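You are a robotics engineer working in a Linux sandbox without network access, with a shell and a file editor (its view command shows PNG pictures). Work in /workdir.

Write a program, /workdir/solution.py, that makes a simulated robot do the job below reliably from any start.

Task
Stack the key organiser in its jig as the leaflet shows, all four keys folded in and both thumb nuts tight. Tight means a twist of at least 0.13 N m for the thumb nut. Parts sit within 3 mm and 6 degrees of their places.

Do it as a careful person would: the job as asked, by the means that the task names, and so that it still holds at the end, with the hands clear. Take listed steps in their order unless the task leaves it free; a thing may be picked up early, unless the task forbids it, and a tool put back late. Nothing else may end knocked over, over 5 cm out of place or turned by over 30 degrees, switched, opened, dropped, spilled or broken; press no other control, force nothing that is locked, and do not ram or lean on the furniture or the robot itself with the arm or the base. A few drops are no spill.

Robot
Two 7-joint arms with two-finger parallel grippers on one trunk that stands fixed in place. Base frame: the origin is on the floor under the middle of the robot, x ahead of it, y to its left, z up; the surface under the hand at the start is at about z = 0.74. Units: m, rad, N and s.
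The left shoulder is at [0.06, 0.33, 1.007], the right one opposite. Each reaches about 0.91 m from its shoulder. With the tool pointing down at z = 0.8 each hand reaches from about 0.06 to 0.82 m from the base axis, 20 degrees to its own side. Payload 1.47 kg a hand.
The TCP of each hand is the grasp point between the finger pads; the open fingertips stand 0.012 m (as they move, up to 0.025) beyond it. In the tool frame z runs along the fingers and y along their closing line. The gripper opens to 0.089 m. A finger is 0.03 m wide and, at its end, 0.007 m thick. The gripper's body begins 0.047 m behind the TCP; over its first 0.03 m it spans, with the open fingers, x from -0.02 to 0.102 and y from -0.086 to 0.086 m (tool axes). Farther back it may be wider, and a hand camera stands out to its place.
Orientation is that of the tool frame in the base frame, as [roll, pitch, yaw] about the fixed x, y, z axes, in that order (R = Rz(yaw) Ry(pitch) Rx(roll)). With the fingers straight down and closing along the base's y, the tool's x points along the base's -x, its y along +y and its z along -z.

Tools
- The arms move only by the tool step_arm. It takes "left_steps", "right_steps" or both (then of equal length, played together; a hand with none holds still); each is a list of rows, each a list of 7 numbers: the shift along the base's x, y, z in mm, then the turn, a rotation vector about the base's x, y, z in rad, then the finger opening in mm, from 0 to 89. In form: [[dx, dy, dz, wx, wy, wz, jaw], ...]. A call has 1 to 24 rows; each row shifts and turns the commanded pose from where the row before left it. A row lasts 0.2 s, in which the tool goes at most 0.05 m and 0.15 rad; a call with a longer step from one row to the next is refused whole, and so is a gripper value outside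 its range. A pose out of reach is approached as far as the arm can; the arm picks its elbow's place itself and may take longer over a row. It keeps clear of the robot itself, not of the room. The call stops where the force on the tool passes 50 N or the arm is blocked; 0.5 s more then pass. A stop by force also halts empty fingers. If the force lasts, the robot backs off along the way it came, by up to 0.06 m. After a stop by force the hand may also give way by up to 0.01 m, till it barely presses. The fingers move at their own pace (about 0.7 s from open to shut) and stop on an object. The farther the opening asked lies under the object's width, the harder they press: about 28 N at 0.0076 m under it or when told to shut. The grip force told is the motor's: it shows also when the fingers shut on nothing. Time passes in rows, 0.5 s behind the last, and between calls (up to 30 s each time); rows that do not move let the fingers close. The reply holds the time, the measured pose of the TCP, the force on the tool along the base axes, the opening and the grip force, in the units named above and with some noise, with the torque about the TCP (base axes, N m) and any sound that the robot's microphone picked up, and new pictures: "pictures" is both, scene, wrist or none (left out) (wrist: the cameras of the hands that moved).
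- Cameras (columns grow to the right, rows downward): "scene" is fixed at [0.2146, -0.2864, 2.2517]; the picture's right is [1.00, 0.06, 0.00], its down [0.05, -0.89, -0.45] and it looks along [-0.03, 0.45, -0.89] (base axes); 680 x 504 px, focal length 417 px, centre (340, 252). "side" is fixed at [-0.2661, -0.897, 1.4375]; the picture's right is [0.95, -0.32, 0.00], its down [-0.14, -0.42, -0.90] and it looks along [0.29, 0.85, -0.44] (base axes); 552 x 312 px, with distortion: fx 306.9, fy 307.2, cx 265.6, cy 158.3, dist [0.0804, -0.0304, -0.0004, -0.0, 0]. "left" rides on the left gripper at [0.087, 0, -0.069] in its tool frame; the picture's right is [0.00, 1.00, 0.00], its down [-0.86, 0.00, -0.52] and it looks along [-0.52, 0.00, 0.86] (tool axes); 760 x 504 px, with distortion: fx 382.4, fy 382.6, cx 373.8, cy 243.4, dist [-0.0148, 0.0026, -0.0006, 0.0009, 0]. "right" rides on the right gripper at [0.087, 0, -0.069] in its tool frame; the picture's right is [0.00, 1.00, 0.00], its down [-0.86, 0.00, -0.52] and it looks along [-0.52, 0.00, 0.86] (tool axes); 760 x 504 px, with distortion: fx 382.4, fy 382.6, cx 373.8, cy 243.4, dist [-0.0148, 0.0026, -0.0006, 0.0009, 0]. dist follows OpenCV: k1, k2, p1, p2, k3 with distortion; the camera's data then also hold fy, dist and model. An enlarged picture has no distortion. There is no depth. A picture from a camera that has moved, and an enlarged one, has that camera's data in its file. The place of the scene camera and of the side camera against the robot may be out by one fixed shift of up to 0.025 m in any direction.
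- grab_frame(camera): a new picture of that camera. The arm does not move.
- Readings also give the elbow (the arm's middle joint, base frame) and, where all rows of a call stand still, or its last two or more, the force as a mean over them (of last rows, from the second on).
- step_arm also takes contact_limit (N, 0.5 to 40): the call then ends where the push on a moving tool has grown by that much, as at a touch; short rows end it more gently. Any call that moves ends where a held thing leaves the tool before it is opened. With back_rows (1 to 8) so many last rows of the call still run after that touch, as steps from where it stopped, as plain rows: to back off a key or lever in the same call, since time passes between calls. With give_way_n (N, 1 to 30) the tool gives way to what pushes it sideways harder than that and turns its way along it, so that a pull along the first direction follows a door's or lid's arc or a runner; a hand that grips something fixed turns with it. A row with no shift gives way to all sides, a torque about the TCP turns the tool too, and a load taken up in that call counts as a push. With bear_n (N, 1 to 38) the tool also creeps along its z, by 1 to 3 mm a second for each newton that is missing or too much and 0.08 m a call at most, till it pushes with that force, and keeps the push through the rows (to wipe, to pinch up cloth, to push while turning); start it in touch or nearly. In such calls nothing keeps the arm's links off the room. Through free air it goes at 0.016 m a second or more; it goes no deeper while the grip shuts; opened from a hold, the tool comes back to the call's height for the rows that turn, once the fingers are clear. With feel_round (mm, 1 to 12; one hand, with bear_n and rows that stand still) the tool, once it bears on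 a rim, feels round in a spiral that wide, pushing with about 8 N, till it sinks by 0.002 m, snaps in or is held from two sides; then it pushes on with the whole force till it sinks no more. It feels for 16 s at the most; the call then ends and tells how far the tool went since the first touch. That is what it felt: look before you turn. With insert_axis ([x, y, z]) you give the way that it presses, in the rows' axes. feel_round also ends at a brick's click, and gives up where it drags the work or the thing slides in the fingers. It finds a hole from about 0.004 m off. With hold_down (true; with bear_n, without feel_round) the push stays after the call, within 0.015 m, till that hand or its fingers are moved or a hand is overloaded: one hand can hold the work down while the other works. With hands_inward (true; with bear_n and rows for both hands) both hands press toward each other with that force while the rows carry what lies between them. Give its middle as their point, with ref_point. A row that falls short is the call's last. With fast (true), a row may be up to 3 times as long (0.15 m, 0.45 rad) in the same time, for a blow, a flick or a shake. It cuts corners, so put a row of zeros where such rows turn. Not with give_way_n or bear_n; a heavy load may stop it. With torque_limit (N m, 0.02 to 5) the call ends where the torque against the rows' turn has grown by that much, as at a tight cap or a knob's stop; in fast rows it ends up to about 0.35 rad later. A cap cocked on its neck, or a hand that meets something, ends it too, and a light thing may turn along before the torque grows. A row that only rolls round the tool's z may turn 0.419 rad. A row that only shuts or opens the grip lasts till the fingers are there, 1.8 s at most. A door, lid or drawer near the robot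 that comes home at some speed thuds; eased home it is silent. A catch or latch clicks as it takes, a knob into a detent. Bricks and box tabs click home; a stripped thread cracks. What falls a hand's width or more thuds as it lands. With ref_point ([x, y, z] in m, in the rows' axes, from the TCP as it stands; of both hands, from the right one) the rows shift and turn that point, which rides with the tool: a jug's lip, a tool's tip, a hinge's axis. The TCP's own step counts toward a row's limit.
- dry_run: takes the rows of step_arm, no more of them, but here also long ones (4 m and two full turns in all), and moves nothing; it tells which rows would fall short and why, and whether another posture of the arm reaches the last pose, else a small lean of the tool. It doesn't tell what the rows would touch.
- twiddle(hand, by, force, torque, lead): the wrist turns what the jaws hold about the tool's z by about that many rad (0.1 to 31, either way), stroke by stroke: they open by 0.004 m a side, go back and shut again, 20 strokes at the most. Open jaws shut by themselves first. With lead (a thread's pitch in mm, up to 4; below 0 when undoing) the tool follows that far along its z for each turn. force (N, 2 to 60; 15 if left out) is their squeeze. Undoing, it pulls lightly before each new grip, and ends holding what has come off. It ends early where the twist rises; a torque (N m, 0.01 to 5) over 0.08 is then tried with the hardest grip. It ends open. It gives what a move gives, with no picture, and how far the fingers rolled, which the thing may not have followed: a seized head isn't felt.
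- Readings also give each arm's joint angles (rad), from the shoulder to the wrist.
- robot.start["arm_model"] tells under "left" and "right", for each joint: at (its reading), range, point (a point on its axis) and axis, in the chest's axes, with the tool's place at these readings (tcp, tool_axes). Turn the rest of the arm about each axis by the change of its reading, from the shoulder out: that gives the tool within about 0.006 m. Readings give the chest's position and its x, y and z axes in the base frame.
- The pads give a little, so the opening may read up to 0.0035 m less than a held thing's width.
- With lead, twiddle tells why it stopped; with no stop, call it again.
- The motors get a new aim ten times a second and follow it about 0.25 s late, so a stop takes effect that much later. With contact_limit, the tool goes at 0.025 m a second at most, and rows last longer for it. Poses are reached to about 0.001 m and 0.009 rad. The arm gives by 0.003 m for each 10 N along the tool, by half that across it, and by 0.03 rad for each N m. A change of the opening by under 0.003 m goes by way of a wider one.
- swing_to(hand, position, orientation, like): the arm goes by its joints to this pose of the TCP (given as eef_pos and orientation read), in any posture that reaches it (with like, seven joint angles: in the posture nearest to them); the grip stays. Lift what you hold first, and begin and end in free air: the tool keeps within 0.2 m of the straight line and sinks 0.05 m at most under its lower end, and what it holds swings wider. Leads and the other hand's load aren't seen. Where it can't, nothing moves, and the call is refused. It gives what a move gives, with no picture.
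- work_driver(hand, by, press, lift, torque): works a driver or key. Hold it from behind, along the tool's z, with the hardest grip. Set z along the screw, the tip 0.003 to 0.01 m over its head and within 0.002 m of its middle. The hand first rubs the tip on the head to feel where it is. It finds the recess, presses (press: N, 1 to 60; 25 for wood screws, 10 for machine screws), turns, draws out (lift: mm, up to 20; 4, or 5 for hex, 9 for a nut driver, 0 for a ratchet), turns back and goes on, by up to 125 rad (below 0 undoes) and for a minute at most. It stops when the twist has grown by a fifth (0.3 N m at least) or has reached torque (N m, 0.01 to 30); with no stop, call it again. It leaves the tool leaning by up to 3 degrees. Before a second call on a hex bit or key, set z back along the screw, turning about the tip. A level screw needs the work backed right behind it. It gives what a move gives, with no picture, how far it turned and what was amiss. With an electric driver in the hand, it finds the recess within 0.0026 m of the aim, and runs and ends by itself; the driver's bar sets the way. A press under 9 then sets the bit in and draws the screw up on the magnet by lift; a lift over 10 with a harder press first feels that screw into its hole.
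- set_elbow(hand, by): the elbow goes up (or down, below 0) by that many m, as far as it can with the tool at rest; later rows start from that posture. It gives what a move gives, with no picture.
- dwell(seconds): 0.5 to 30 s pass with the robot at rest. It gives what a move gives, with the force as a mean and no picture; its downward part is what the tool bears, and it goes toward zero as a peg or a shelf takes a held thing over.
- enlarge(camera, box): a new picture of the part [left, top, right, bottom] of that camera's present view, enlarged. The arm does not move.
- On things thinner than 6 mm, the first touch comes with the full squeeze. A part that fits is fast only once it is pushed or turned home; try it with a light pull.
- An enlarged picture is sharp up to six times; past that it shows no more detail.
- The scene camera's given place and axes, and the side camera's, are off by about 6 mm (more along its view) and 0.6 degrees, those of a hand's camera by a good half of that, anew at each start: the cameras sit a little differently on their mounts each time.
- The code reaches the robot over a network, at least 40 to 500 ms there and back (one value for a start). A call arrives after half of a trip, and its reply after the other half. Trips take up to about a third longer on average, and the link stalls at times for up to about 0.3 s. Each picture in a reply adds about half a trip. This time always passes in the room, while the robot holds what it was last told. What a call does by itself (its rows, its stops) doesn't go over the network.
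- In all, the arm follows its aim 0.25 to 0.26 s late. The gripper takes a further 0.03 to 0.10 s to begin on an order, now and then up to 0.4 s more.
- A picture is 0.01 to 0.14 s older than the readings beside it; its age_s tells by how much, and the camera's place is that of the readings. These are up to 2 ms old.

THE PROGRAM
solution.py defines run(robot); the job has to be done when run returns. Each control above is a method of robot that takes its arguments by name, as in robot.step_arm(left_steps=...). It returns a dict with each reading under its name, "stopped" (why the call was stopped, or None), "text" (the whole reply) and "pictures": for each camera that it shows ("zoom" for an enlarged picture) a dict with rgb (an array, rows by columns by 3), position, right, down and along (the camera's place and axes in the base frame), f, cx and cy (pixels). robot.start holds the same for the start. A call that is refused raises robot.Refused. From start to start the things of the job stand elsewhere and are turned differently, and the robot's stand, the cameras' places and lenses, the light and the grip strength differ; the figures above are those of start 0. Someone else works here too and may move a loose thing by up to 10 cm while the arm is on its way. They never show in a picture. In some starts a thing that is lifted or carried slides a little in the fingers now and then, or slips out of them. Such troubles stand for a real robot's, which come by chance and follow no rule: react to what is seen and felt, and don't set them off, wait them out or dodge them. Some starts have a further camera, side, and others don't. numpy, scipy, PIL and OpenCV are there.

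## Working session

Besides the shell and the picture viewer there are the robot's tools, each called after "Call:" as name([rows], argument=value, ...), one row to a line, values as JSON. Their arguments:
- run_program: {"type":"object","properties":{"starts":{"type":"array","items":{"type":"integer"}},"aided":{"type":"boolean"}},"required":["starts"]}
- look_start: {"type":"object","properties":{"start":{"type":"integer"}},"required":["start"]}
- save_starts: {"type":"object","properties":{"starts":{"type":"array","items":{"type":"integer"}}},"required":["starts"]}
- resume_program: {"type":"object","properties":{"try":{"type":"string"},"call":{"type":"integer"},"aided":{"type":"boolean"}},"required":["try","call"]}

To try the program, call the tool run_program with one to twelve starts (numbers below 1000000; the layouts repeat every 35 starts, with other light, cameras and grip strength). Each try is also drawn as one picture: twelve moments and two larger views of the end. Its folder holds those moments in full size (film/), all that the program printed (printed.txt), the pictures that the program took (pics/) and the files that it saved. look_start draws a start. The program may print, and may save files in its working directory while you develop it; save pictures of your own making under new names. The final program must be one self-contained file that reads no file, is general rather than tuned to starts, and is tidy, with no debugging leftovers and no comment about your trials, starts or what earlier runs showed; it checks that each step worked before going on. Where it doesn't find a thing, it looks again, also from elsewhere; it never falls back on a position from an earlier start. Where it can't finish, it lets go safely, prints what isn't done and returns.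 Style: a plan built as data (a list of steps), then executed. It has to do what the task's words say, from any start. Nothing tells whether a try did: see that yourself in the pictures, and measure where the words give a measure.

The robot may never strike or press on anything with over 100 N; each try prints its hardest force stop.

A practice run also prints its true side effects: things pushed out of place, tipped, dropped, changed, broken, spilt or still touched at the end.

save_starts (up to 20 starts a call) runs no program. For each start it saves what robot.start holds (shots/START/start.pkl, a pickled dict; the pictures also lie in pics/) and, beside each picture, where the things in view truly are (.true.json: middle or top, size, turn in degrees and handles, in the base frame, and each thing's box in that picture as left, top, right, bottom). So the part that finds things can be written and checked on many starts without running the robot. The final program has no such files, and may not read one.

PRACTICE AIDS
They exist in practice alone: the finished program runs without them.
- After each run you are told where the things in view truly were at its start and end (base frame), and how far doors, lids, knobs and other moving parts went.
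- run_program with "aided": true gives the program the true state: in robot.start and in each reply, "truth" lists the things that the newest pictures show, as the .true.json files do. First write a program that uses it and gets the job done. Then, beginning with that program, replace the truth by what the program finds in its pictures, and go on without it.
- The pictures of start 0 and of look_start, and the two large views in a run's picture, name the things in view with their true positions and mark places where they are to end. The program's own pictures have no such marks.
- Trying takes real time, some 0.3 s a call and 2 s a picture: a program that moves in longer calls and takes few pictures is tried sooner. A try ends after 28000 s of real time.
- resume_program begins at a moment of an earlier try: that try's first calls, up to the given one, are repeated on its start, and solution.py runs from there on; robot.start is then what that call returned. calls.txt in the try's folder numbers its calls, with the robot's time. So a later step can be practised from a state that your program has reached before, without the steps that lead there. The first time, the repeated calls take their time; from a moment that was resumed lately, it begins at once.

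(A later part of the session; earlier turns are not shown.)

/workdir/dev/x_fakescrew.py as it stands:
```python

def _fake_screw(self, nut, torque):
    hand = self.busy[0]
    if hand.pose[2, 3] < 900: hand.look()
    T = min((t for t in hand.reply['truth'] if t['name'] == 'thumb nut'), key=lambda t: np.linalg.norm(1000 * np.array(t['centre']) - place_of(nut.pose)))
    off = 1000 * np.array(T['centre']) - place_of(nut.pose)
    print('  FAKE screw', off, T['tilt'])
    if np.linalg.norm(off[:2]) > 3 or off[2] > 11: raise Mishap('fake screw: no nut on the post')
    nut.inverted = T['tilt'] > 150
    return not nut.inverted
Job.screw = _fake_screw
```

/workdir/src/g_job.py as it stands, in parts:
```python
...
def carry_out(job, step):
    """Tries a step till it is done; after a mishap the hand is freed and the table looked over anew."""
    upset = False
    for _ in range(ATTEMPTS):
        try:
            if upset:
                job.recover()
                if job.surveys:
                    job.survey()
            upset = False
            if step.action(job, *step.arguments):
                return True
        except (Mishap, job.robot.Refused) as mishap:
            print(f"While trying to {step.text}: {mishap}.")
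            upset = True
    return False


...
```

```bash
cd /workdir; for r in 147 149 150 151 155 157 158 159; do echo "== $r"; grep -v "unwind\|see_held\|home_in\|feel\|swung\|FAKE\|find_parts\|jog\|insert True" runs/028_start$r/printed.txt | grep -v "on_post.* 0\. *\] h-\?[0-3] s0" | sed -e 's/While trying to //; s/; the commanded.*//; s/nut\[[^]]*\]t0//g' | uniq | awk '!/pick.*direct/' | cut -c1-130 | head -44; done
```

```text
== 147
  TEST DROP at hover red key
put the red key on the left post: test drop.
  TRUE key[680  -5 774]t41  
  221 approach c6.1 [680.    8.5 780.3] h-93 s25
put the red key on the left post: the red key is not in the fingers.
  236 YAW red94
  TRUE key[683  -7 768]t90  
put the red key on the left post: no red key is seen where a hand can take it.
  TRUE key[683  -7 768]t90  
put the red key on the left post: no red key is seen where a hand can take it.
  TRUE key[683  -7 768]t90  
put the red key on the left post: no red key is seen where a hand can take it.
  TRUE key[683  -7 768]t90  
put the red key on the left post: the red key is not where it was seen.
  TRUE key[683  -7 768]t90  
put the red key on the left post: no red key is seen where a hand can take it.
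  TRUE key[683  -7 768]t90  
put the red key on the left post: no red key is seen where a hand can take it.
  TRUE key[683  -7 768]t90  
put the red key on the left post: no red key is seen where a hand can take it.
  TRUE key[683  -7 768]t90  
put the red key on the left post: no red key is seen where a hand can take it.
  TRUE key[683  -7 768]t90  
put the red key on the left post: no red key is seen where a hand can take it.
  TRUE key[683  -7 768]t90  
put the red key on the left post: no red key is seen where a hand can take it.
Not done: put the red key on the left post; put the blue key on the right post; put a spacer on the left post; put a spacer on the
== 149
  TEST DROP red key at [163.4  48.8  31.2]
put the red key on the left post: test drop.
  TRUE key[623 240 753]t23  
  200 approach c110.3 [621.9 258.5 748. ] h-87 s0
  TRUE key[623 224 750]t0  
  238 drag l red key from [621.9 258.5 748. ] h-87 s0
  TEST DROP at hover blue key
put the blue key on the right post: test drop.
  333 YAW blu118
  TRUE key[700  50 760]t177  
  403 approach c110.3 [707.2  37.8 756. ] h119 s0
  TRUE key[773  33 742]t0  
  440 drag l blue key from [707.2  37.8 756. ] h119 s0
  481 approach c136.3 [771.9  17.6 740. ] h87 s0
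  TRUE key[749  42 742]t0  
  532 drag r blue key from [771.9  17.6 740. ] h87 s0
  578 approach c11.4 [748.5  26.5 740. ] h87 s0
  602 YAW blu90
  TEST DROP at hover spacer
put a spacer on the left post: test drop.
  TRUE  
  TEST DROP at hover spacer
put a spacer on the right post: test drop.
  TRUE spa[663   5 758]t180  
  TEST DROP green key at [56.6  9.9 49.3]
put the green key on the right post: test drop.
  TRUE spa[680  20 765]t180  
  952 approach c110.1 [664.9 141.4 756. ] h5 s0
  964 YAW gre4
  TRUE spa[680  20 765]t180  
  988 drag l green key from [664.9 141.4 756. ] h5 s0
  1055 YAW gre90
  1093 YAW yel93 gre94
  TEST DROP top bar at [-27.8  -8.5  49.8]
put the top bar on both posts: test drop.
  TRUE spa[679  20 765]t180 bar[723  20 753]t23  
  1164 approach c113.8 [721.8  20.8 749. ] h110 s17
  TRUE spa[679  20 765]t180 bar[739  30 742]t0  
  1202 drag l top bar from [721.8  20.8 749. ] h110 s17
  1243 approach c111.2 [738.8  30.5 740. ] h103 s0
  TRUE spa[679  20 765]t180 bar[747   4 742]t0  
  1284 drag l top bar from [738.8  30.5 740. ] h103 s0
  1323 approach c6.5 [747.    4.1 740. ] h103 s0
  1374 on_post [-0.4  0.4  3. ] h-0 s10
== 150
  TEST DROP spacer at [-106.5   -9.4   38.3]
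put a spacer on the left post: test drop.
  TRUE spa[ 690 -105  741]t0  
put a spacer on the left post: the spacer is not in the fingers.
  TRUE spa[755  14 741]t180  
  446 approach c8.2 [755.1  14.1 740. ] h99 s0
put a spacer on the right post: the fingers met something over the spacer.
  TRUE spa[755  14 741]t180  
  531 approach c9.9 [754.8  14.1 740. ] h85 s0
put a spacer on the right post: the fingers met something over the spacer.
  TRUE spa[755  14 741]t180  
  627 approach c9.8 [754.8  13.9 740. ] h90 s0
  TRUE spa[729  13 741]t180  
  674 drag l spacer from [754.8  13.9 740. ] h90 s0
put a spacer on the right post: the spacer is not in the fingers.
  TRUE spa[730   1 741]t180  
  804 approach c7.4 [730.3   0.9 740. ] h92 s0
  TEST DROP yellow key at [66.7 17.2 48.4]
put the yellow key on the left post: test drop.
  TRUE key[613  75 742]t0 spa[681 -29 765]t180  
  TEST DROP green key at [ 0.8  3.7 50.5]
put the green key on the right post: test drop.
  988 YAW gre40
  TRUE key[680  45 768]t11 key[688  42 771]t11 spa[681 -29 765]t180  
put the green key on the right post: no green key is seen where a hand can take it.
  TRUE key[680  45 768]t11 key[688  42 771]t11 spa[681 -29 765]t180  
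put the green key on the right post: no green key is seen where a hand can take it.
  TRUE key[680  45 768]t11 key[688  42 771]t11 spa[681 -29 765]t180  
put the green key on the right post: no green key is seen where a hand can take it.
  TRUE key[680  45 768]t11 key[688  42 771]t11 spa[681 -29 765]t180  
put the green key on the right post: no green key is seen where a hand can take it.
  TRUE key[680  45 768]t11 key[688  42 771]t11 spa[681 -29 765]t180  
  1293 YAW yel86
  1312 YAW gre90
  TEST DROP top bar at [-71.8 -24.6  50.7]
put the top bar on both posts: test drop.
  TRUE spa[681 -29 765]t180 bar[728 -49 748]t148  
  1420 approach c117.1 [729.4 -48.3 746.3] h-104 s21
  TRUE spa[681 -29 765]t180 bar[739 -25 742]t180  
  1477 drag r top bar from [729.4 -48.3 746.3] h-104 s21
  1517 approach c111.1 [739.1 -25.3 740. ] h-111 s0
  TRUE spa[681 -29 765]t180 bar[746   1 742]t180  
  1568 drag r top bar from [739.1 -25.3 740. ] h-111 s0
  1599 approach c5.1 [746.4   0.8 740. ] h-111 s0
== 151
  TEST DROP spacer at [ 4.2 17.3 49.4]
put a spacer on the left post: test drop.
  TRUE spa[508 -33 749]t90  
put a spacer on the right post: the spacer is not where it was seen.
  TRUE spa[508 -33 749]t90  
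put a spacer on the right post: the spacer is not where it was seen.
  TRUE spa[508 -33 749]t90  
put a spacer on the right post: the spacer is not where it was seen.
  TRUE spa[508 -33 749]t90  
put a spacer on the right post: the spacer is not where it was seen.
  TRUE spa[508 -33 749]t90  
put a spacer on the right post: stopped in row 24 (right hand): the force on the tool changed by as much as was asked
  TRUE spa[508 -33 749]t90  
put a spacer on the right post: the spacer is not where it was seen.
  TRUE spa[508 -33 749]t90  
put a spacer on the right post: the spacer is not where it was seen.
  TRUE spa[508 -33 749]t90  
put a spacer on the right post: the spacer is not where it was seen.
  TRUE   spa[508 -33 749]t90
put a spacer on the right post: the spacer is not where it was seen.
  TRUE spa[508 -33 749]t90  
put a spacer on the right post: the spacer is not where it was seen.
  TRUE spa[508 -33 749]t90  
put a spacer on the right post: stopped in row 4 (right hand): the force on the tool changed by as much as was asked
  TRUE spa[508 -33 749]t90  
put a spacer on the right post: no spacer is seen where a hand can take it.
Not done: put a spacer on the right post; fold the lower keys in; put the yellow key on the left post; put the green key on the ri
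== 155
  TEST DROP red key at [126.   19.6  29.9]
put the red key on the left post: test drop.
  TRUE key[654 296 750]t0  
  TEST DROP yellow key at [45.3 -0.6 49.3]
put the yellow key on the left post: test drop.
  TRUE  
  429 approach c8.9 [669.1 235.2 756. ] h-109 s0
  TEST DROP at hover green key
put the green key on the right post: test drop.
  TRUE key[680 136 773]t13  
  553 insert False [-3.4 -0.3 28.8] F[-0.3, -1.0, 0.7]
  567 set_down [600.1 196.8 740. ] h90 s0
  TEST DROP top bar at [-57.9   2.6  50.2]
put the top bar on both posts: test drop.
  TRUE bar[648  79 756]t30  
  710 approach c114.6 [648.8  79.9 750.5] h131 s18
  TRUE bar[642  78 754]t22  
  747 drag l top bar from [648.8  79.9 750.5] h131 s18
  793 approach c108.2 [642.7  78.4 752.1] h140 s18
  TRUE bar[628  86 748]t7  
  830 drag l top bar from [642.7  78.4 752.1] h140 s18
  870 approach c5.7 [628.1  86.4 745.1] h142 s5
put the top bar on both posts: the top bar is not in the fingers.
  TRUE bar[626  81 748]t7  
  945 approach c6.6 [626.6  81.1 745.3] h125 s5
  1004 on_post [-0.4  0.   3. ] h0 s10
  TEST DROP thumb nut at [ 2.1 61.4 33.7]
run a nut down the right post: test drop.
  TRUE 
  1121 on_post [-0.4 -0.4  3. ] h0 s10
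The key organiser is stacked and both nuts are tight.
== 157
  TEST DROP red key at [131.7  34.6  32.1]
put the red key on the left post: test drop.
  TRUE key[623 295 750]t0  
  TEST DROP blue key at [104.1 -11.5  37.4]
put the blue key on the right post: test drop.
  TRUE key[723 230 742]t180  
  TEST DROP yellow key at [67.8 13.  50.7]
put the yellow key on the left post: test drop.
  TRUE key[680  86 761]t180 key[617 194 742]t0  
  TEST DROP at hover green key
put the green key on the right post: test drop.
  TRUE key[680  86 761]t180  
  885 approach c5.1 [ 720.8 -103.5  756. ] h90 s0
run a nut down the left post: stopped in row 9 (left hand): the held thing left the tool
  TRUE key[680  86 761]t180  
run a nut down the left post: stopped in row 10 (left hand): the held thing left the tool
  TRUE key[680  86 761]t180  
  1175 on_post [ 0.4 -0.   3. ] h0 s10
  1212 YAW red92
  1219 on_post [ 0.4 -0.4  4. ] h0 s10
The key organiser is stacked and both nuts are tight.
== 158
  TEST DROP at hover red key
put the red key on the left post: test drop.
  TRUE  
  TEST DROP blue key at [-15.4  -9.2  48.9]
put the blue key on the right post: test drop.
  247 YAW blu123
  TRUE key[686  30 763]t11  
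  328 YAW red88
  350 YAW blu92
  TEST DROP spacer at [-90.8   4.9  48.4]
put a spacer on the right post: test drop.
  TRUE spa[666 -94 749]t0  
put a spacer on the right post: the spacer is not in the fingers.
  TRUE spa[663 -84 746]t28  
  579 approach c87.5 [663.3 -82.8 748. ] h96 s0
  TRUE spa[651 -85 741]t0  
  634 drag r spacer from [663.3 -82.8 748. ] h96 s0
  677 approach c110.0 [650.7 -85.1 740. ] h98 s0
  TRUE spa[645 -83 741]t0  
  720 drag r spacer from [650.7 -85.1 740. ] h98 s0
  760 approach c110.0 [644.2 -82.9 740. ] h100 s0
  TRUE spa[627 -65 741]t0  
  806 drag r spacer from [644.2 -82.9 740. ] h100 s0
  906 insert False [ 1.7 -0.2 27.4] F[0.1, 0.7, 0.7]
  918 set_down [569.1  77.  740. ] h-90 s0
put the green key on the right post: stopped in row 12 (left hand): the held thing left the tool
  TRUE key[690 153 750]t0  
  TEST DROP at hover green key
put the green key on the right post: test drop.
  1082 YAW gre93
  TRUE  
  TEST DROP thumb nut at [19.1 30.3 49.5]
run a nut down the left post: test drop.
  TRUE  nut[611  18 745]t180
The thumb nut is not yet fast on its seat.
  1318 approach c27.7 [680.   60.  775.3] h-90 s0
  1324 pick l thumb nut c27.7 VIA slant21 held[0.8 0.  2.2] gap17.5 roll264 tw0.1
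run a nut down the left post: stopped in row 17 (left hand): the held thing left the tool
  TRUE  
  1422 on_post [ 0.  -0.4  4. ] h0 s0
run a nut down the right post: stopped in row 12 (left hand): the held thing left the tool
  TRUE 
  TEST DROP at hover thumb nut
run a nut down the right post: test drop.
== 159
  TEST DROP at hover red key
put the red key on the left post: test drop.
  TRUE key[680  -5 775]t29  
  233 insert False [ 0.6 -0.7 31.2] F[0.8, 0.1, 0.0]
  244 set_down [596.   22.4 740. ] h-90 s0
put the red key on the left post: the red key is not where it was seen.
  TRUE key[596   2 749]t90  
put the red key on the left post: no red key is seen where a hand can take it.
  TRUE key[596   2 749]t90  
put the red key on the left post: no red key is seen where a hand can take it.
  TRUE key[596   2 749]t90  
put the red key on the left post: no red key is seen where a hand can take it.
  TRUE key[596   2 749]t90  
put the red key on the left post: no red key is seen where a hand can take it.
  TRUE key[596   2 749]t90  
put the red key on the left post: no red key is seen where a hand can take it.
  TRUE key[596   2 749]t90  
put the red key on the left post: no red key is seen where a hand can take it.
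  TRUE key[596   2 749]t90  
put the red key on the left post: no red key is seen where a hand can take it.
  TRUE key[596   2 749]t90  
put the red key on the left post: no red key is seen where a hand can take it.
  TRUE key[596   2 749]t90  
put the red key on the left post: no red key is seen where a hand can take it.
Not done: put the red key on the left post; put the blue key on the right post; put a spacer on the left post; put a spacer on the
```

```bash
cd /workdir; ls; ls src dev runs | head -150; wc -l src/*
```

```text
dev
pics
runs
shots
solution.py
src
start0
dev:
ba.py
build.py
data.py
ed.py
exp_head.py
exp_nut.py
exp_over.py
exp_stack.py
exp_tw.py
fit0.py
lib0.py
ls.py
mont.py
mount0.pkl
resume.py
rp.py
sheet_left0.png
sheet_left1.png
sheet_left2.png
sheet_right0.png
sheet_right1.png
sheet_right2.png
sheet_scene0.png
sheet_scene1.png
sheet_scene2.png
src_v1
src_v2
src_v3
src_v4
summ.py
t_aim.py
t_bias.py
t_cal.py
t_cand.py
t_close.py
t_col.py
t_dbg.py
t_drag.py
t_err.py
t_geo.py
t_jig.py
t_log.py
t_map.py
t_model.py
t_near.py
t_onpost.py
t_ph.py
t_plan.py
t_post.py
t_real.py
t_show.py
t_sur.py
t_yaw.py
tail.py
truth.py
v.png
v0.png
v1.png
v2.png
x_drops.py
x_fakescrew.py
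x_fine.py
x_nut.py
x_nut2.py
x_posture.py

runs:
003_start0
004_start0
005_start0
006_start0
007_start0
008_start0
009_start0
010_start36
010_start37
010_start38
010_start39
010_start40
010_start41
010_start42
010_start43
010_start44
010_start45
010_start46
010_start66
011_start0
012_start0
013_start0
014_start0
015_start0
016_start43
016_start48
016_start61
016_start66
017_start47
017_start70
017_start75
017_start78
018_start0
019_start105
019_start110
019_start113
019_start96
020_start110
021_start110
022_start101
022_start111
022_start113
022_start96
023_start113
024_start117
024_start118
024_start119
024_start121
024_start127
024_start133
024_start136
024_start148
025_start141
025_start142
025_start143
025_start144
025_start146
025_start153
025_start163
025_start171
026_start144
027_start142
028_start147
028_start149
028_start150
028_start151
028_start155
028_start157
028_start158
028_start159

src:
a_geometry.py
b_camera.py
c_hand.py
d_find.py
e_bench.py
f_grip.py
g_job.py
   69 src/a_geometry.py
  256 src/b_camera.py
  167 src/c_hand.py
  265 src/d_find.py
  157 src/e_bench.py
  128 src/f_grip.py
  445 src/g_job.py
 1487 total
```

```bash
cd /workdir; cat src/g_job.py
```

```text
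# ---------------------------------------------------------------- doing the job

CRUISE, HOVER = 805.0, POST_TOP + 7         # heights of the fingertips under way, and of a part over its post
OVERHEAD = 360.0                            # height of a camera over the table for a survey
HIGH = 950.0                                # above this, a hand is clear of everything
THREAD = 0.8


class Mishap(Exception):
    """Something went otherwise than planned."""


def heed(stopped):
    if stopped:
        raise Mishap(stopped)


class Job:
    """The actions of the plan. Each returns True once it has seen that it is done."""

    def __init__(self, robot, wanted):
        self.robot, self.wanted = robot, list(wanted)
        self.hands = [Hand(robot, side) for side in ("left", "right")]
        self.busy = list(self.hands)
        self.bench = self.grip = None
        self.surveys, self.misses = 0, []

    # ------------------------------------------------ getting about

    def go(self, hand, target):
        """Takes a hand to a pose: over the top of things unless it is close by, then gently down."""
        for other in [other for other in self.busy if other is not hand]:
            self.park(other)
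        self.busy = [hand]
        self.travel(hand, target)

    def travel(self, hand, target):
        if np.linalg.norm((target - hand.aim)[:2, 3]) > 12 or np.linalg.norm(turn_between(hand.aim, target)) > 0.25:
            if self.grip is not None:
                self.bring(hand, target)
            else:
                self.cross(hand, target)
                if hand.twist > 1.7:
                    self.cross(hand, hand.rest)
                    self.cross(hand, target)
        for _ in range(2):
            if distance(hand.aim, target) > 1.5 or np.linalg.norm(turn_between(hand.aim, target)) > 0.01:
                heed(hand.move(target, stride=5, contact_limit=8))
        if target[2, 3] < HIGH and distance(hand.pose, target) > 6:
            raise Mishap(f"the {hand.side} arm falls short")

    def cross(self, hand, target):
        """Takes an empty hand to above a pose at a safe height; high up, the arm is set to rights."""
        height = min(hand.aim[2, 3], target[2, 3])
        if self.bench is not None:
            path = np.array(hand.line(hand.aim, target, 15, hand.roll))
            height = max(CRUISE, self.bench.relief().headroom(path, np.vstack(hand_shape(0, max(hand.jaw, hand.gap)))).max() + 8)
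        start, end = (hand.within_reach(raised(end, max(height - end[2, 3], 0)), SPARE / 2)[0] for end in (hand.aim, target))
        heed(hand.move(start, start, end))
        if target[2, 3] > HIGH and hand.twist > 0.4:
            hand.unwind()

    def bring(self, hand, target):
        """Carries a small part to above a pose as one does by hand: slowly, and no higher than the way needs."""
        part = self.grip.part
        path = np.array([hand.aim] + hand.line(hand.aim, target, 15, hand.roll))
        shape = np.vstack([*hand_shape(0, hand.gap), carry(self.grip.held, part.kind.edges[::4, 0])])
        needed = ndimage.maximum_filter1d(np.maximum(self.bench.relief(part).headroom(path, shape), RIB + 9), 5)
        needed[[0, -1]] = np.maximum(needed, path[:, 2, 3])[[0, -1]]
        path[:, 2, 3] = np.minimum(np.maximum.accumulate(needed), np.maximum.accumulate(needed[::-1])[::-1])
        path = hand.within_reach(path, SPARE / 2)[0]
        heed(hand.move(path[0], *path, stride=20))

    def rise(self, hand, height):
        heed(hand.move(raised(hand.aim, height), stride=8))

    def park(self, hand):
        self.travel(hand, hand.rest)
        self.busy = [other for other in self.busy if other is not hand]

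    def look_from(self, hand, pose):
        hand.jaw = 89.0
        self.go(hand, hand.within_reach(pose, 2 * SPARE)[0])
        return hand.look()

    # ------------------------------------------------ looking

    def find_jig(self):
        left, right = self.hands
        for hand, x, y in ((left, 600, 150), (left, 520, 400), (right, 600, -150), (left, 680, 0), (right, 520, -400)):
            camera = shift(x, y, TABLE + OVERHEAD + 50) @ turn(z=np.arctan2(y, x) / 2 + 90 * DEG) @ DOWN
            jig = spot_jig(self.look_from(hand, camera @ inverse(MOUNT)))
            if jig is not None:
                self.bench = Bench(jig)
                return True
        raise Mishap("the jig is not in sight")

    def over_jig(self, way):
        return self.bench.jig @ turn(z=way) @ shift(z=CRUISE + 20 - TABLE) @ DOWN

    def survey(self):
        """Maps the table and finds the loose parts, each time from other places."""
        hands = [hand for hand in self.hands if hand.within_reach(self.over_jig(0), SPARE)[1] < 25 * DEG]
        aside, ahead = ((0, 40), (50, 90), (-50, 0))[self.surveys % 3]
        views = []
        for hand, stations in zip(hands, np.array_split([200, 60, -100, -260], len(hands))):
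            cameras = [self.bench.jig @ shift(x + aside, ahead, OVERHEAD) @ DOWN for x in stations]
            own = [self.look_from(hand, camera @ inverse(MOUNT)) for camera in cameras]
            if hand.lens.grey is None:
                close = [self.look_from(hand, self.over_jig(way)) for way in (0, np.pi)]
                self.bench.jig = calibrate(close + own, self.bench.jig, 0.3 if views else 10)
                hand.lens.grey = np.mean([table_grey(view, self.bench.jig) for view in own], axis=0)
            views += own
        self.surveys += 1
        self.bench.map_ground(views)
        self.bench.find_parts(views, self.wanted)
        return True

    def on_post(self, hand, kind, seat):
        """Looks for a part at its seat or higher up its post. Returns its pose."""
        pose = find_on_post(hand.look(), kind, seat)
        if pose is None:
            raise Mishap(f"no {kind.name} is seen on the post")
        return pose

    def already_on(self, hand, part, seat):
        """The pose of a part under the hand if it is where it belongs. A nut that may have bitten is never pulled at."""
        if np.linalg.norm((part.pose - seat)[:2, 3]) > 6:
            return None
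        if part.kind is NUT:
            return None if part.inverted else seat
        pose = find_on_post(hand.look(), part.kind, seat) if slant(part.pose) < 0.2 and part.kind is not LYING_NUT else None
        return pose if pose is not None and distance(pose, seat) < 2 else None

    def see_held(self, grip):
        """Looks how the part sits in the fingers."""
        hand = grip.hand
        pose = find_held(hand.look(), grip.part.kind, hand.pose @ grip.held)
        self.check_held(grip)
        if pose is not None:
            grip.held = inverse(hand.pose) @ pose
            grip.held[1, 3] = 0

    # ------------------------------------------------ handling a part

    def check_held(self, grip):
        if grip.hand.gap < grip.part.kind.width - 5:
            raise Mishap(f"the {grip.part.kind.name} is not in the fingers")

    def seeing_hands(self):
        return [hand for hand in self.hands if hand.lens.grey is not None]

    def choose_grip(self, kind, seat):
        """The best grip on a part of a kind; one that has fallen on the jig goes first."""
        parts = self.bench.named(kind)
        parts = [part for part in parts if self.bench.on_jig(part)] or parts
        grips = [plan_grip(self.bench, hand, part, seat, self.misses) for hand in self.seeing_hands() for part in parts]
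        grip = min(grips, key=lambda grip: grip.cost + 0.3 * (grip.hand not in self.busy), default=None)
        if grip is None or grip.cost == np.inf:
            raise Mishap(f"no {kind.name} is seen where a hand can take it")
        return grip

    def approach(self, grip, seat):
        """Comes down over a part, looking how it lies. Returns the grip that suits what was seen."""
        hand, part = grip.hand, grip.part
        hand.jaw, views, expected = part.kind.width + OPENING, [], part.pose
        for height in (55, 20):
            self.go(hand, raised(grip.pose, height))
            views.append(hand.look())
            kinds = (NUT, LYING_NUT) if part.kind.name == NUT.name else (part.kind,)
            (merit, pose), kind = max(((find_near(views, kind, expected), kind) for kind in kinds), key=lambda fit: fit[0][0])
            if merit < 0.42:
                self.bench.phantoms.append(part)
                raise Mishap(f"the {part.kind.name} is not where it was seen")
            part.kind, part.pose = kind, pose
            if kind is SPACER:
                part.pose = pose @ turn(z=grain(views[0], pose) - heading(pose))
            grip = plan_grip(self.bench, hand, part, seat, self.misses, near=grip.pose)
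        return grip

    def missed(self, grip):
        return sum(distance(miss, grip.pose) < 15 for miss in self.misses)

    def drag(self, hand, part):
        """Slides a part that can't be taken where it lies into the open, with the shut fingers pressing on it."""
        press, way = plan_drag(self.bench, hand, part)
        hand.jaw = 0.0
        self.go(hand, raised(press, 15))
        hand.lower(press[2, 3] - 4)
        hand.follow(hand.line(hand.aim, way @ hand.aim, 2.0), bear_n=4)
        hand.aim = hand.pose
        self.rise(hand, 30)
        self.survey()

    def pick(self, grip):
        """Takes the part and lifts it. On flat ground, or where it has missed before, the fingers go deeper."""
        hand, part = grip.hand, grip.part
        grounded = part.kind is SPACER and part.pose[2, 3] < RIB - 1
        deeper = 1.5 * (grounded or self.missed(grip) > 0)
        self.misses.append(grip.pose)
        self.go(hand, raised(grip.pose, 15))
        if hand.lower(grip.pose[2, 3] - deeper) and hand.pose[2, 3] > part.outline()[:, 2].max() + 1:
            raise Mishap(f"the fingers met something over the {part.kind.name}")
        hand.set_jaw(0)
        grip.held = as_held(part.kind, inverse(hand.pose) @ part.pose)
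        self.grip = grip
        self.check_held(grip)
        if hand.gap > part.kind.width + 2:
            raise Mishap(f"the {part.kind.name} is askew in the fingers")
        self.rise(hand, HOVER - part.pose[2, 3] if self.bench.on_jig(part) else 15)
        self.check_held(grip)
        self.misses.pop()

    def set_down(self, grip):
        """Lays the held part on the bare table; a nut that is the wrong way up is tipped so that it falls over."""
        hand, part = grip.hand, grip.part
        spot, middle = self.bench.free_spot(part)
        if grip.tipping:
            tipped = turn(y=grip.tipping * np.sign(grip.held[1, 1]))
            targets = alike(NUT, spot) @ shift(z=10.5) @ tipped @ shift(z=-part.kind.height / 2)
        else:
            targets = alike(TOP_BAR if part.kind.symmetry else NUT, spot) @ shift(-middle)
        _, pose, lift = plan_arrival(self.bench, hand, part, grip.held, targets)
        self.go(hand, raised(pose, max(lift, 0) + 12))
        self.check_held(grip)
        hand.lower(pose[2, 3] - 4)
        part.pose = level(shift(z=TABLE - (hand.pose @ grip.held)[2, 3]) @ hand.pose @ grip.held)
        part.laid_down = True
        self.let_go(hand)
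        if grip.tipping:
            self.bench.top_side, part.inverted = hand.pose[:3, 0] * [1, 1, 0] * part.inverted, False
            self.survey()

    def let_go(self, hand):
        hand.release(max(hand.gap, 18) + OPENING)
        self.grip = None
        self.rise(hand, 32)

    def insert(self, grip, seat):
        """Brings the held part over its post and down it. Returns whether it went down."""
        hand, part, kind = grip.hand, grip.part, grip.part.kind
        for radius in (2.0, 3.0, 4.0):
            for height in (HOVER, POST_TOP + 3):
                cost, pose, lift = plan_arrival(self.bench, hand, part, grip.held, alike(kind, seat))
                if cost > 2 * DETOUR or lift > kind.drop + 1:
                    return False
                self.go(hand, raised(pose, height - seat[2, 3]))
                if height == HOVER:
                    self.see_held(grip)
            hand.home_in(pose)
            if self.thread(grip, pose[2, 3], lift, radius):
                return True
            self.rise(hand, HOVER - (hand.pose @ grip.held)[2, 3])
        return False

    def thread(self, grip, seated, lift, radius):
        """Lowers the hand towards the height at which its part is seated, feeling past what stops it."""
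        hand, kind = grip.hand, grip.part.kind
        lowest = seated + (max(lift + 1.5, 0) if kind is SPACER else -1.5)
        enough = seated + {NUT: POST_TOP - 2 - NUTS, SPACER: max(lift, 0) + 3}.get(kind, 3.0)
        hand.lower(lowest)
        for _ in range(3):
            if hand.pose[2, 3] < enough or hand.feel(radius, 3.0 if kind is SPACER else 6.0) < 0.5:
                break
            self.check_held(grip)
        if kind is SPACER and hand.pose[2, 3] < lowest - 0.7:
            hand.follow([raised(hand.aim, lowest - hand.pose[2, 3])])
        if kind is TOP_BAR and hand.pose[2, 3] < enough:
            self.jog(hand, seated)
        return hand.pose[2, 3] < enough

    def jog(self, hand, seated):
        """Gets the bar past the step in the posts by tapping to each side; rubbing would drag the keys."""
        middle = raised(hand.aim, 1.5)
        for way in np.arange(6) * 137 * DEG:
            if hand.pose[2, 3] < seated + 1.1:
                break
            hand.follow([raised(hand.aim, 1.5), shift(0.8 * np.cos(way), 0.8 * np.sin(way)) @ middle])
            hand.lower(seated - 1.5)

    def straddle(self, part, height):
        """Sets open fingers, as upright as may be, on either side of a part on its post. Returns the hand."""
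        ways = alike(TOP_BAR if part.kind.symmetry else NUT, part.pose)
        options = [(plan_arrival(self.bench, hand, part, shift(z=height) @ DOWN, ways), hand) for hand in self.seeing_hands()]
        (_, pose, _), hand = min(options, key=lambda option: option[0][0] + 0.5 * (option[1] not in self.busy))
        hand.jaw = part.kind.width + OPENING
        if distance(hand.aim, pose) > 8 or np.linalg.norm(turn_between(hand.aim, pose)) > 0.25:
            self.go(hand, raised(pose, HOVER + 10 - pose[2, 3]))
        self.go(hand, raised(pose, 1))
        hand.home_in(pose)
        hand.lower(pose[2, 3])
        return hand

    def screw(self, nut, torque):
        """Turns a nut that is on its post down till the twist rises to the torque. Returns whether it is at its seat."""
        seat = nut.pose
        for _ in range(8):
            hand = self.straddle(nut, 4.0)          # centred anew each time, or the loose stack is rocked
            hand.read(self.robot.twiddle(hand=hand.side, by=8, force=15, torque=torque, lead=THREAD))
            hand.aim, stopped = hand.pose, hand.reply["stopped"]
            if stopped and "torque asked for" not in stopped:
                raise Mishap(stopped)
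            if stopped:
                break
        self.let_go(hand)
        seated = distance(self.on_post(hand, NUT, seat), seat) < 2
        nut.inverted = seated and not stopped
        return seated and not nut.inverted

    # ------------------------------------------------ the steps

    def seat(self, post, height):
        return self.bench.jig @ shift(post, 0, height - TABLE) @ turn(z=np.pi * (post > 0))

    def stack(self, kind, post, height):
        """Puts a part on its post, unless it has fallen there; a nut is run down."""
        seat = self.seat(post, height)
        grip = self.approach(self.choose_grip(kind, seat), seat)
        hand, part = grip.hand, grip.part
        pose = self.already_on(hand, part, seat)
        if pose is None:
            if grip.cost > HOPELESS or self.missed(grip) > 1:
                self.drag(hand, part)
                return False
            self.pick(grip)
            if not (grip.direct and self.insert(grip, seat)):
                self.set_down(grip)
                return False
            self.let_go(hand)
            pose = self.on_post(hand, kind, seat)
        part.pose = seat if kind is NUT else pose
        if not (self.screw(part, SNUG) if kind is NUT else distance(pose, seat) < 2):
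            print(f"The {kind.name} is not yet fast on its seat.")
            return False
        self.bench.loose.remove(part)
        self.bench.stacked.append(part)
        self.wanted.remove(kind)
        return True

    def fold_in(self, height):
        """Looks whether the keys at a height lie in line with the bars; one that doesn't is turned by its head."""
        hand, pose = min(itertools.product(self.seeing_hands(), (self.over_jig(0), self.over_jig(np.pi))),
                         key=lambda way: way[0].within_reach(way[1], SPARE)[1] + 0.1 * (way[0] not in self.busy))
        view = self.look_from(hand, pose)
        folded = True
        for post in (LEFT, RIGHT):
            seat = self.seat(post, height)
            key = min(self.bench.stacked, key=lambda part: distance(part.pose, seat))
            key.pose = find_swung(view, key.kind, seat)
            if agreement([view], key.kind.edges, key.pose) < 0.3:
                raise Mishap(f"the {key.kind.name} is not seen on its post")
            swing = wrap(heading(key.pose) - heading(seat))
            if abs(swing) > 2.5 * DEG:
                self.swing_back(key, swing)
                folded = False
        return folded

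    def swing_back(self, key, swing):
        hand = self.straddle(key, 2.0)
        hand.set_jaw(key.kind.width - 4)
        axle = shift(*place_of(key.pose))
        lifted = raised(hand.aim, 0.8)
        hand.follow([lifted] + [axle @ turn(z=-swing * share) @ inverse(axle) @ lifted for share in np.linspace(0.1, 1, 10)])
        self.let_go(hand)

    def tighten(self, post):
        seat = self.seat(post, NUTS)
        return self.screw(min(self.bench.stacked, key=lambda part: distance(part.pose, seat)), TIGHT)

    def withdraw(self):
        for hand in list(self.busy):
            self.park(hand)
        return True

    def recover(self):
        """Frees the hand after a mishap; what it still holds, it lays down."""
        for hand in self.busy:
            hand.follow([hand.aim] * 3)
            if self.grip is not None and abs(hand.gap - self.grip.part.kind.width + 1.5) < 3.5:
                self.set_down(self.grip)
            elif hand.pose[2, 3] < CRUISE:
                self.let_go(hand)
        self.grip = None


# ---------------------------------------------------------------- the plan

@dataclass
class Step:
    text: str
    action: object
    arguments: tuple = ()


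LEFT, RIGHT = POST_SPAN, -POST_SPAN
LOWER_KEYS, SPACERS, UPPER_KEYS, BAR, NUTS = 758.3 + np.cumsum([0, 5, 3, 5, 4])
SNUG, TIGHT = 0.06, 0.2                     # N m
ATTEMPTS = 12

PLAN = [
    Step("find the jig", Job.find_jig),
    Step("find the parts", Job.survey),
    Step("put the red key on the left post", Job.stack, (RED_KEY, LEFT, LOWER_KEYS)),
    Step("put the blue key on the right post", Job.stack, (BLUE_KEY, RIGHT, LOWER_KEYS)),
    Step("put a spacer on the left post", Job.stack, (SPACER, LEFT, SPACERS)),
    Step("put a spacer on the right post", Job.stack, (SPACER, RIGHT, SPACERS)),
    Step("fold the lower keys in", Job.fold_in, (LOWER_KEYS,)),
    Step("put the yellow key on the left post", Job.stack, (YELLOW_KEY, LEFT, UPPER_KEYS)),
    Step("put the green key on the right post", Job.stack, (GREEN_KEY, RIGHT, UPPER_KEYS)),
    Step("fold the upper keys in", Job.fold_in, (UPPER_KEYS,)),
    Step("put the top bar on both posts", Job.stack, (TOP_BAR, 0.0, BAR)),
    Step("run a nut down the left post", Job.stack, (NUT, LEFT, NUTS)),
    Step("run a nut down the right post", Job.stack, (NUT, RIGHT, NUTS)),
    Step("tighten the right nut", Job.tighten, (RIGHT,)),
    Step("tighten the left nut", Job.tighten, (LEFT,)),
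    Step("take the hands away", Job.withdraw),
]


def carry_out(job, step):
    """Tries a step till it is done; after a mishap the hand is freed and the table looked over anew."""
    upset = False
    for _ in range(ATTEMPTS):
        try:
            if upset:
                job.recover()
                if job.surveys:
                    job.survey()
            upset = False
            if step.action(job, *step.arguments):
                return True
        except (Mishap, job.robot.Refused) as mishap:
            print(f"While trying to {step.text}: {mishap}.")
            upset = True
    return False


def run(robot):
    job = Job(robot, [step.arguments[0] for step in PLAN if step.action is Job.stack])
    for number, step in enumerate(PLAN):
        if not carry_out(job, step):
            carry_out(job, Step("let go", lambda job: job.recover() or job.withdraw()))
            print("Not done: " + "; ".join(left.text for left in PLAN[number:-1]) + ".")
            return
    print("The key organiser is stacked and both nuts are tight.")
```

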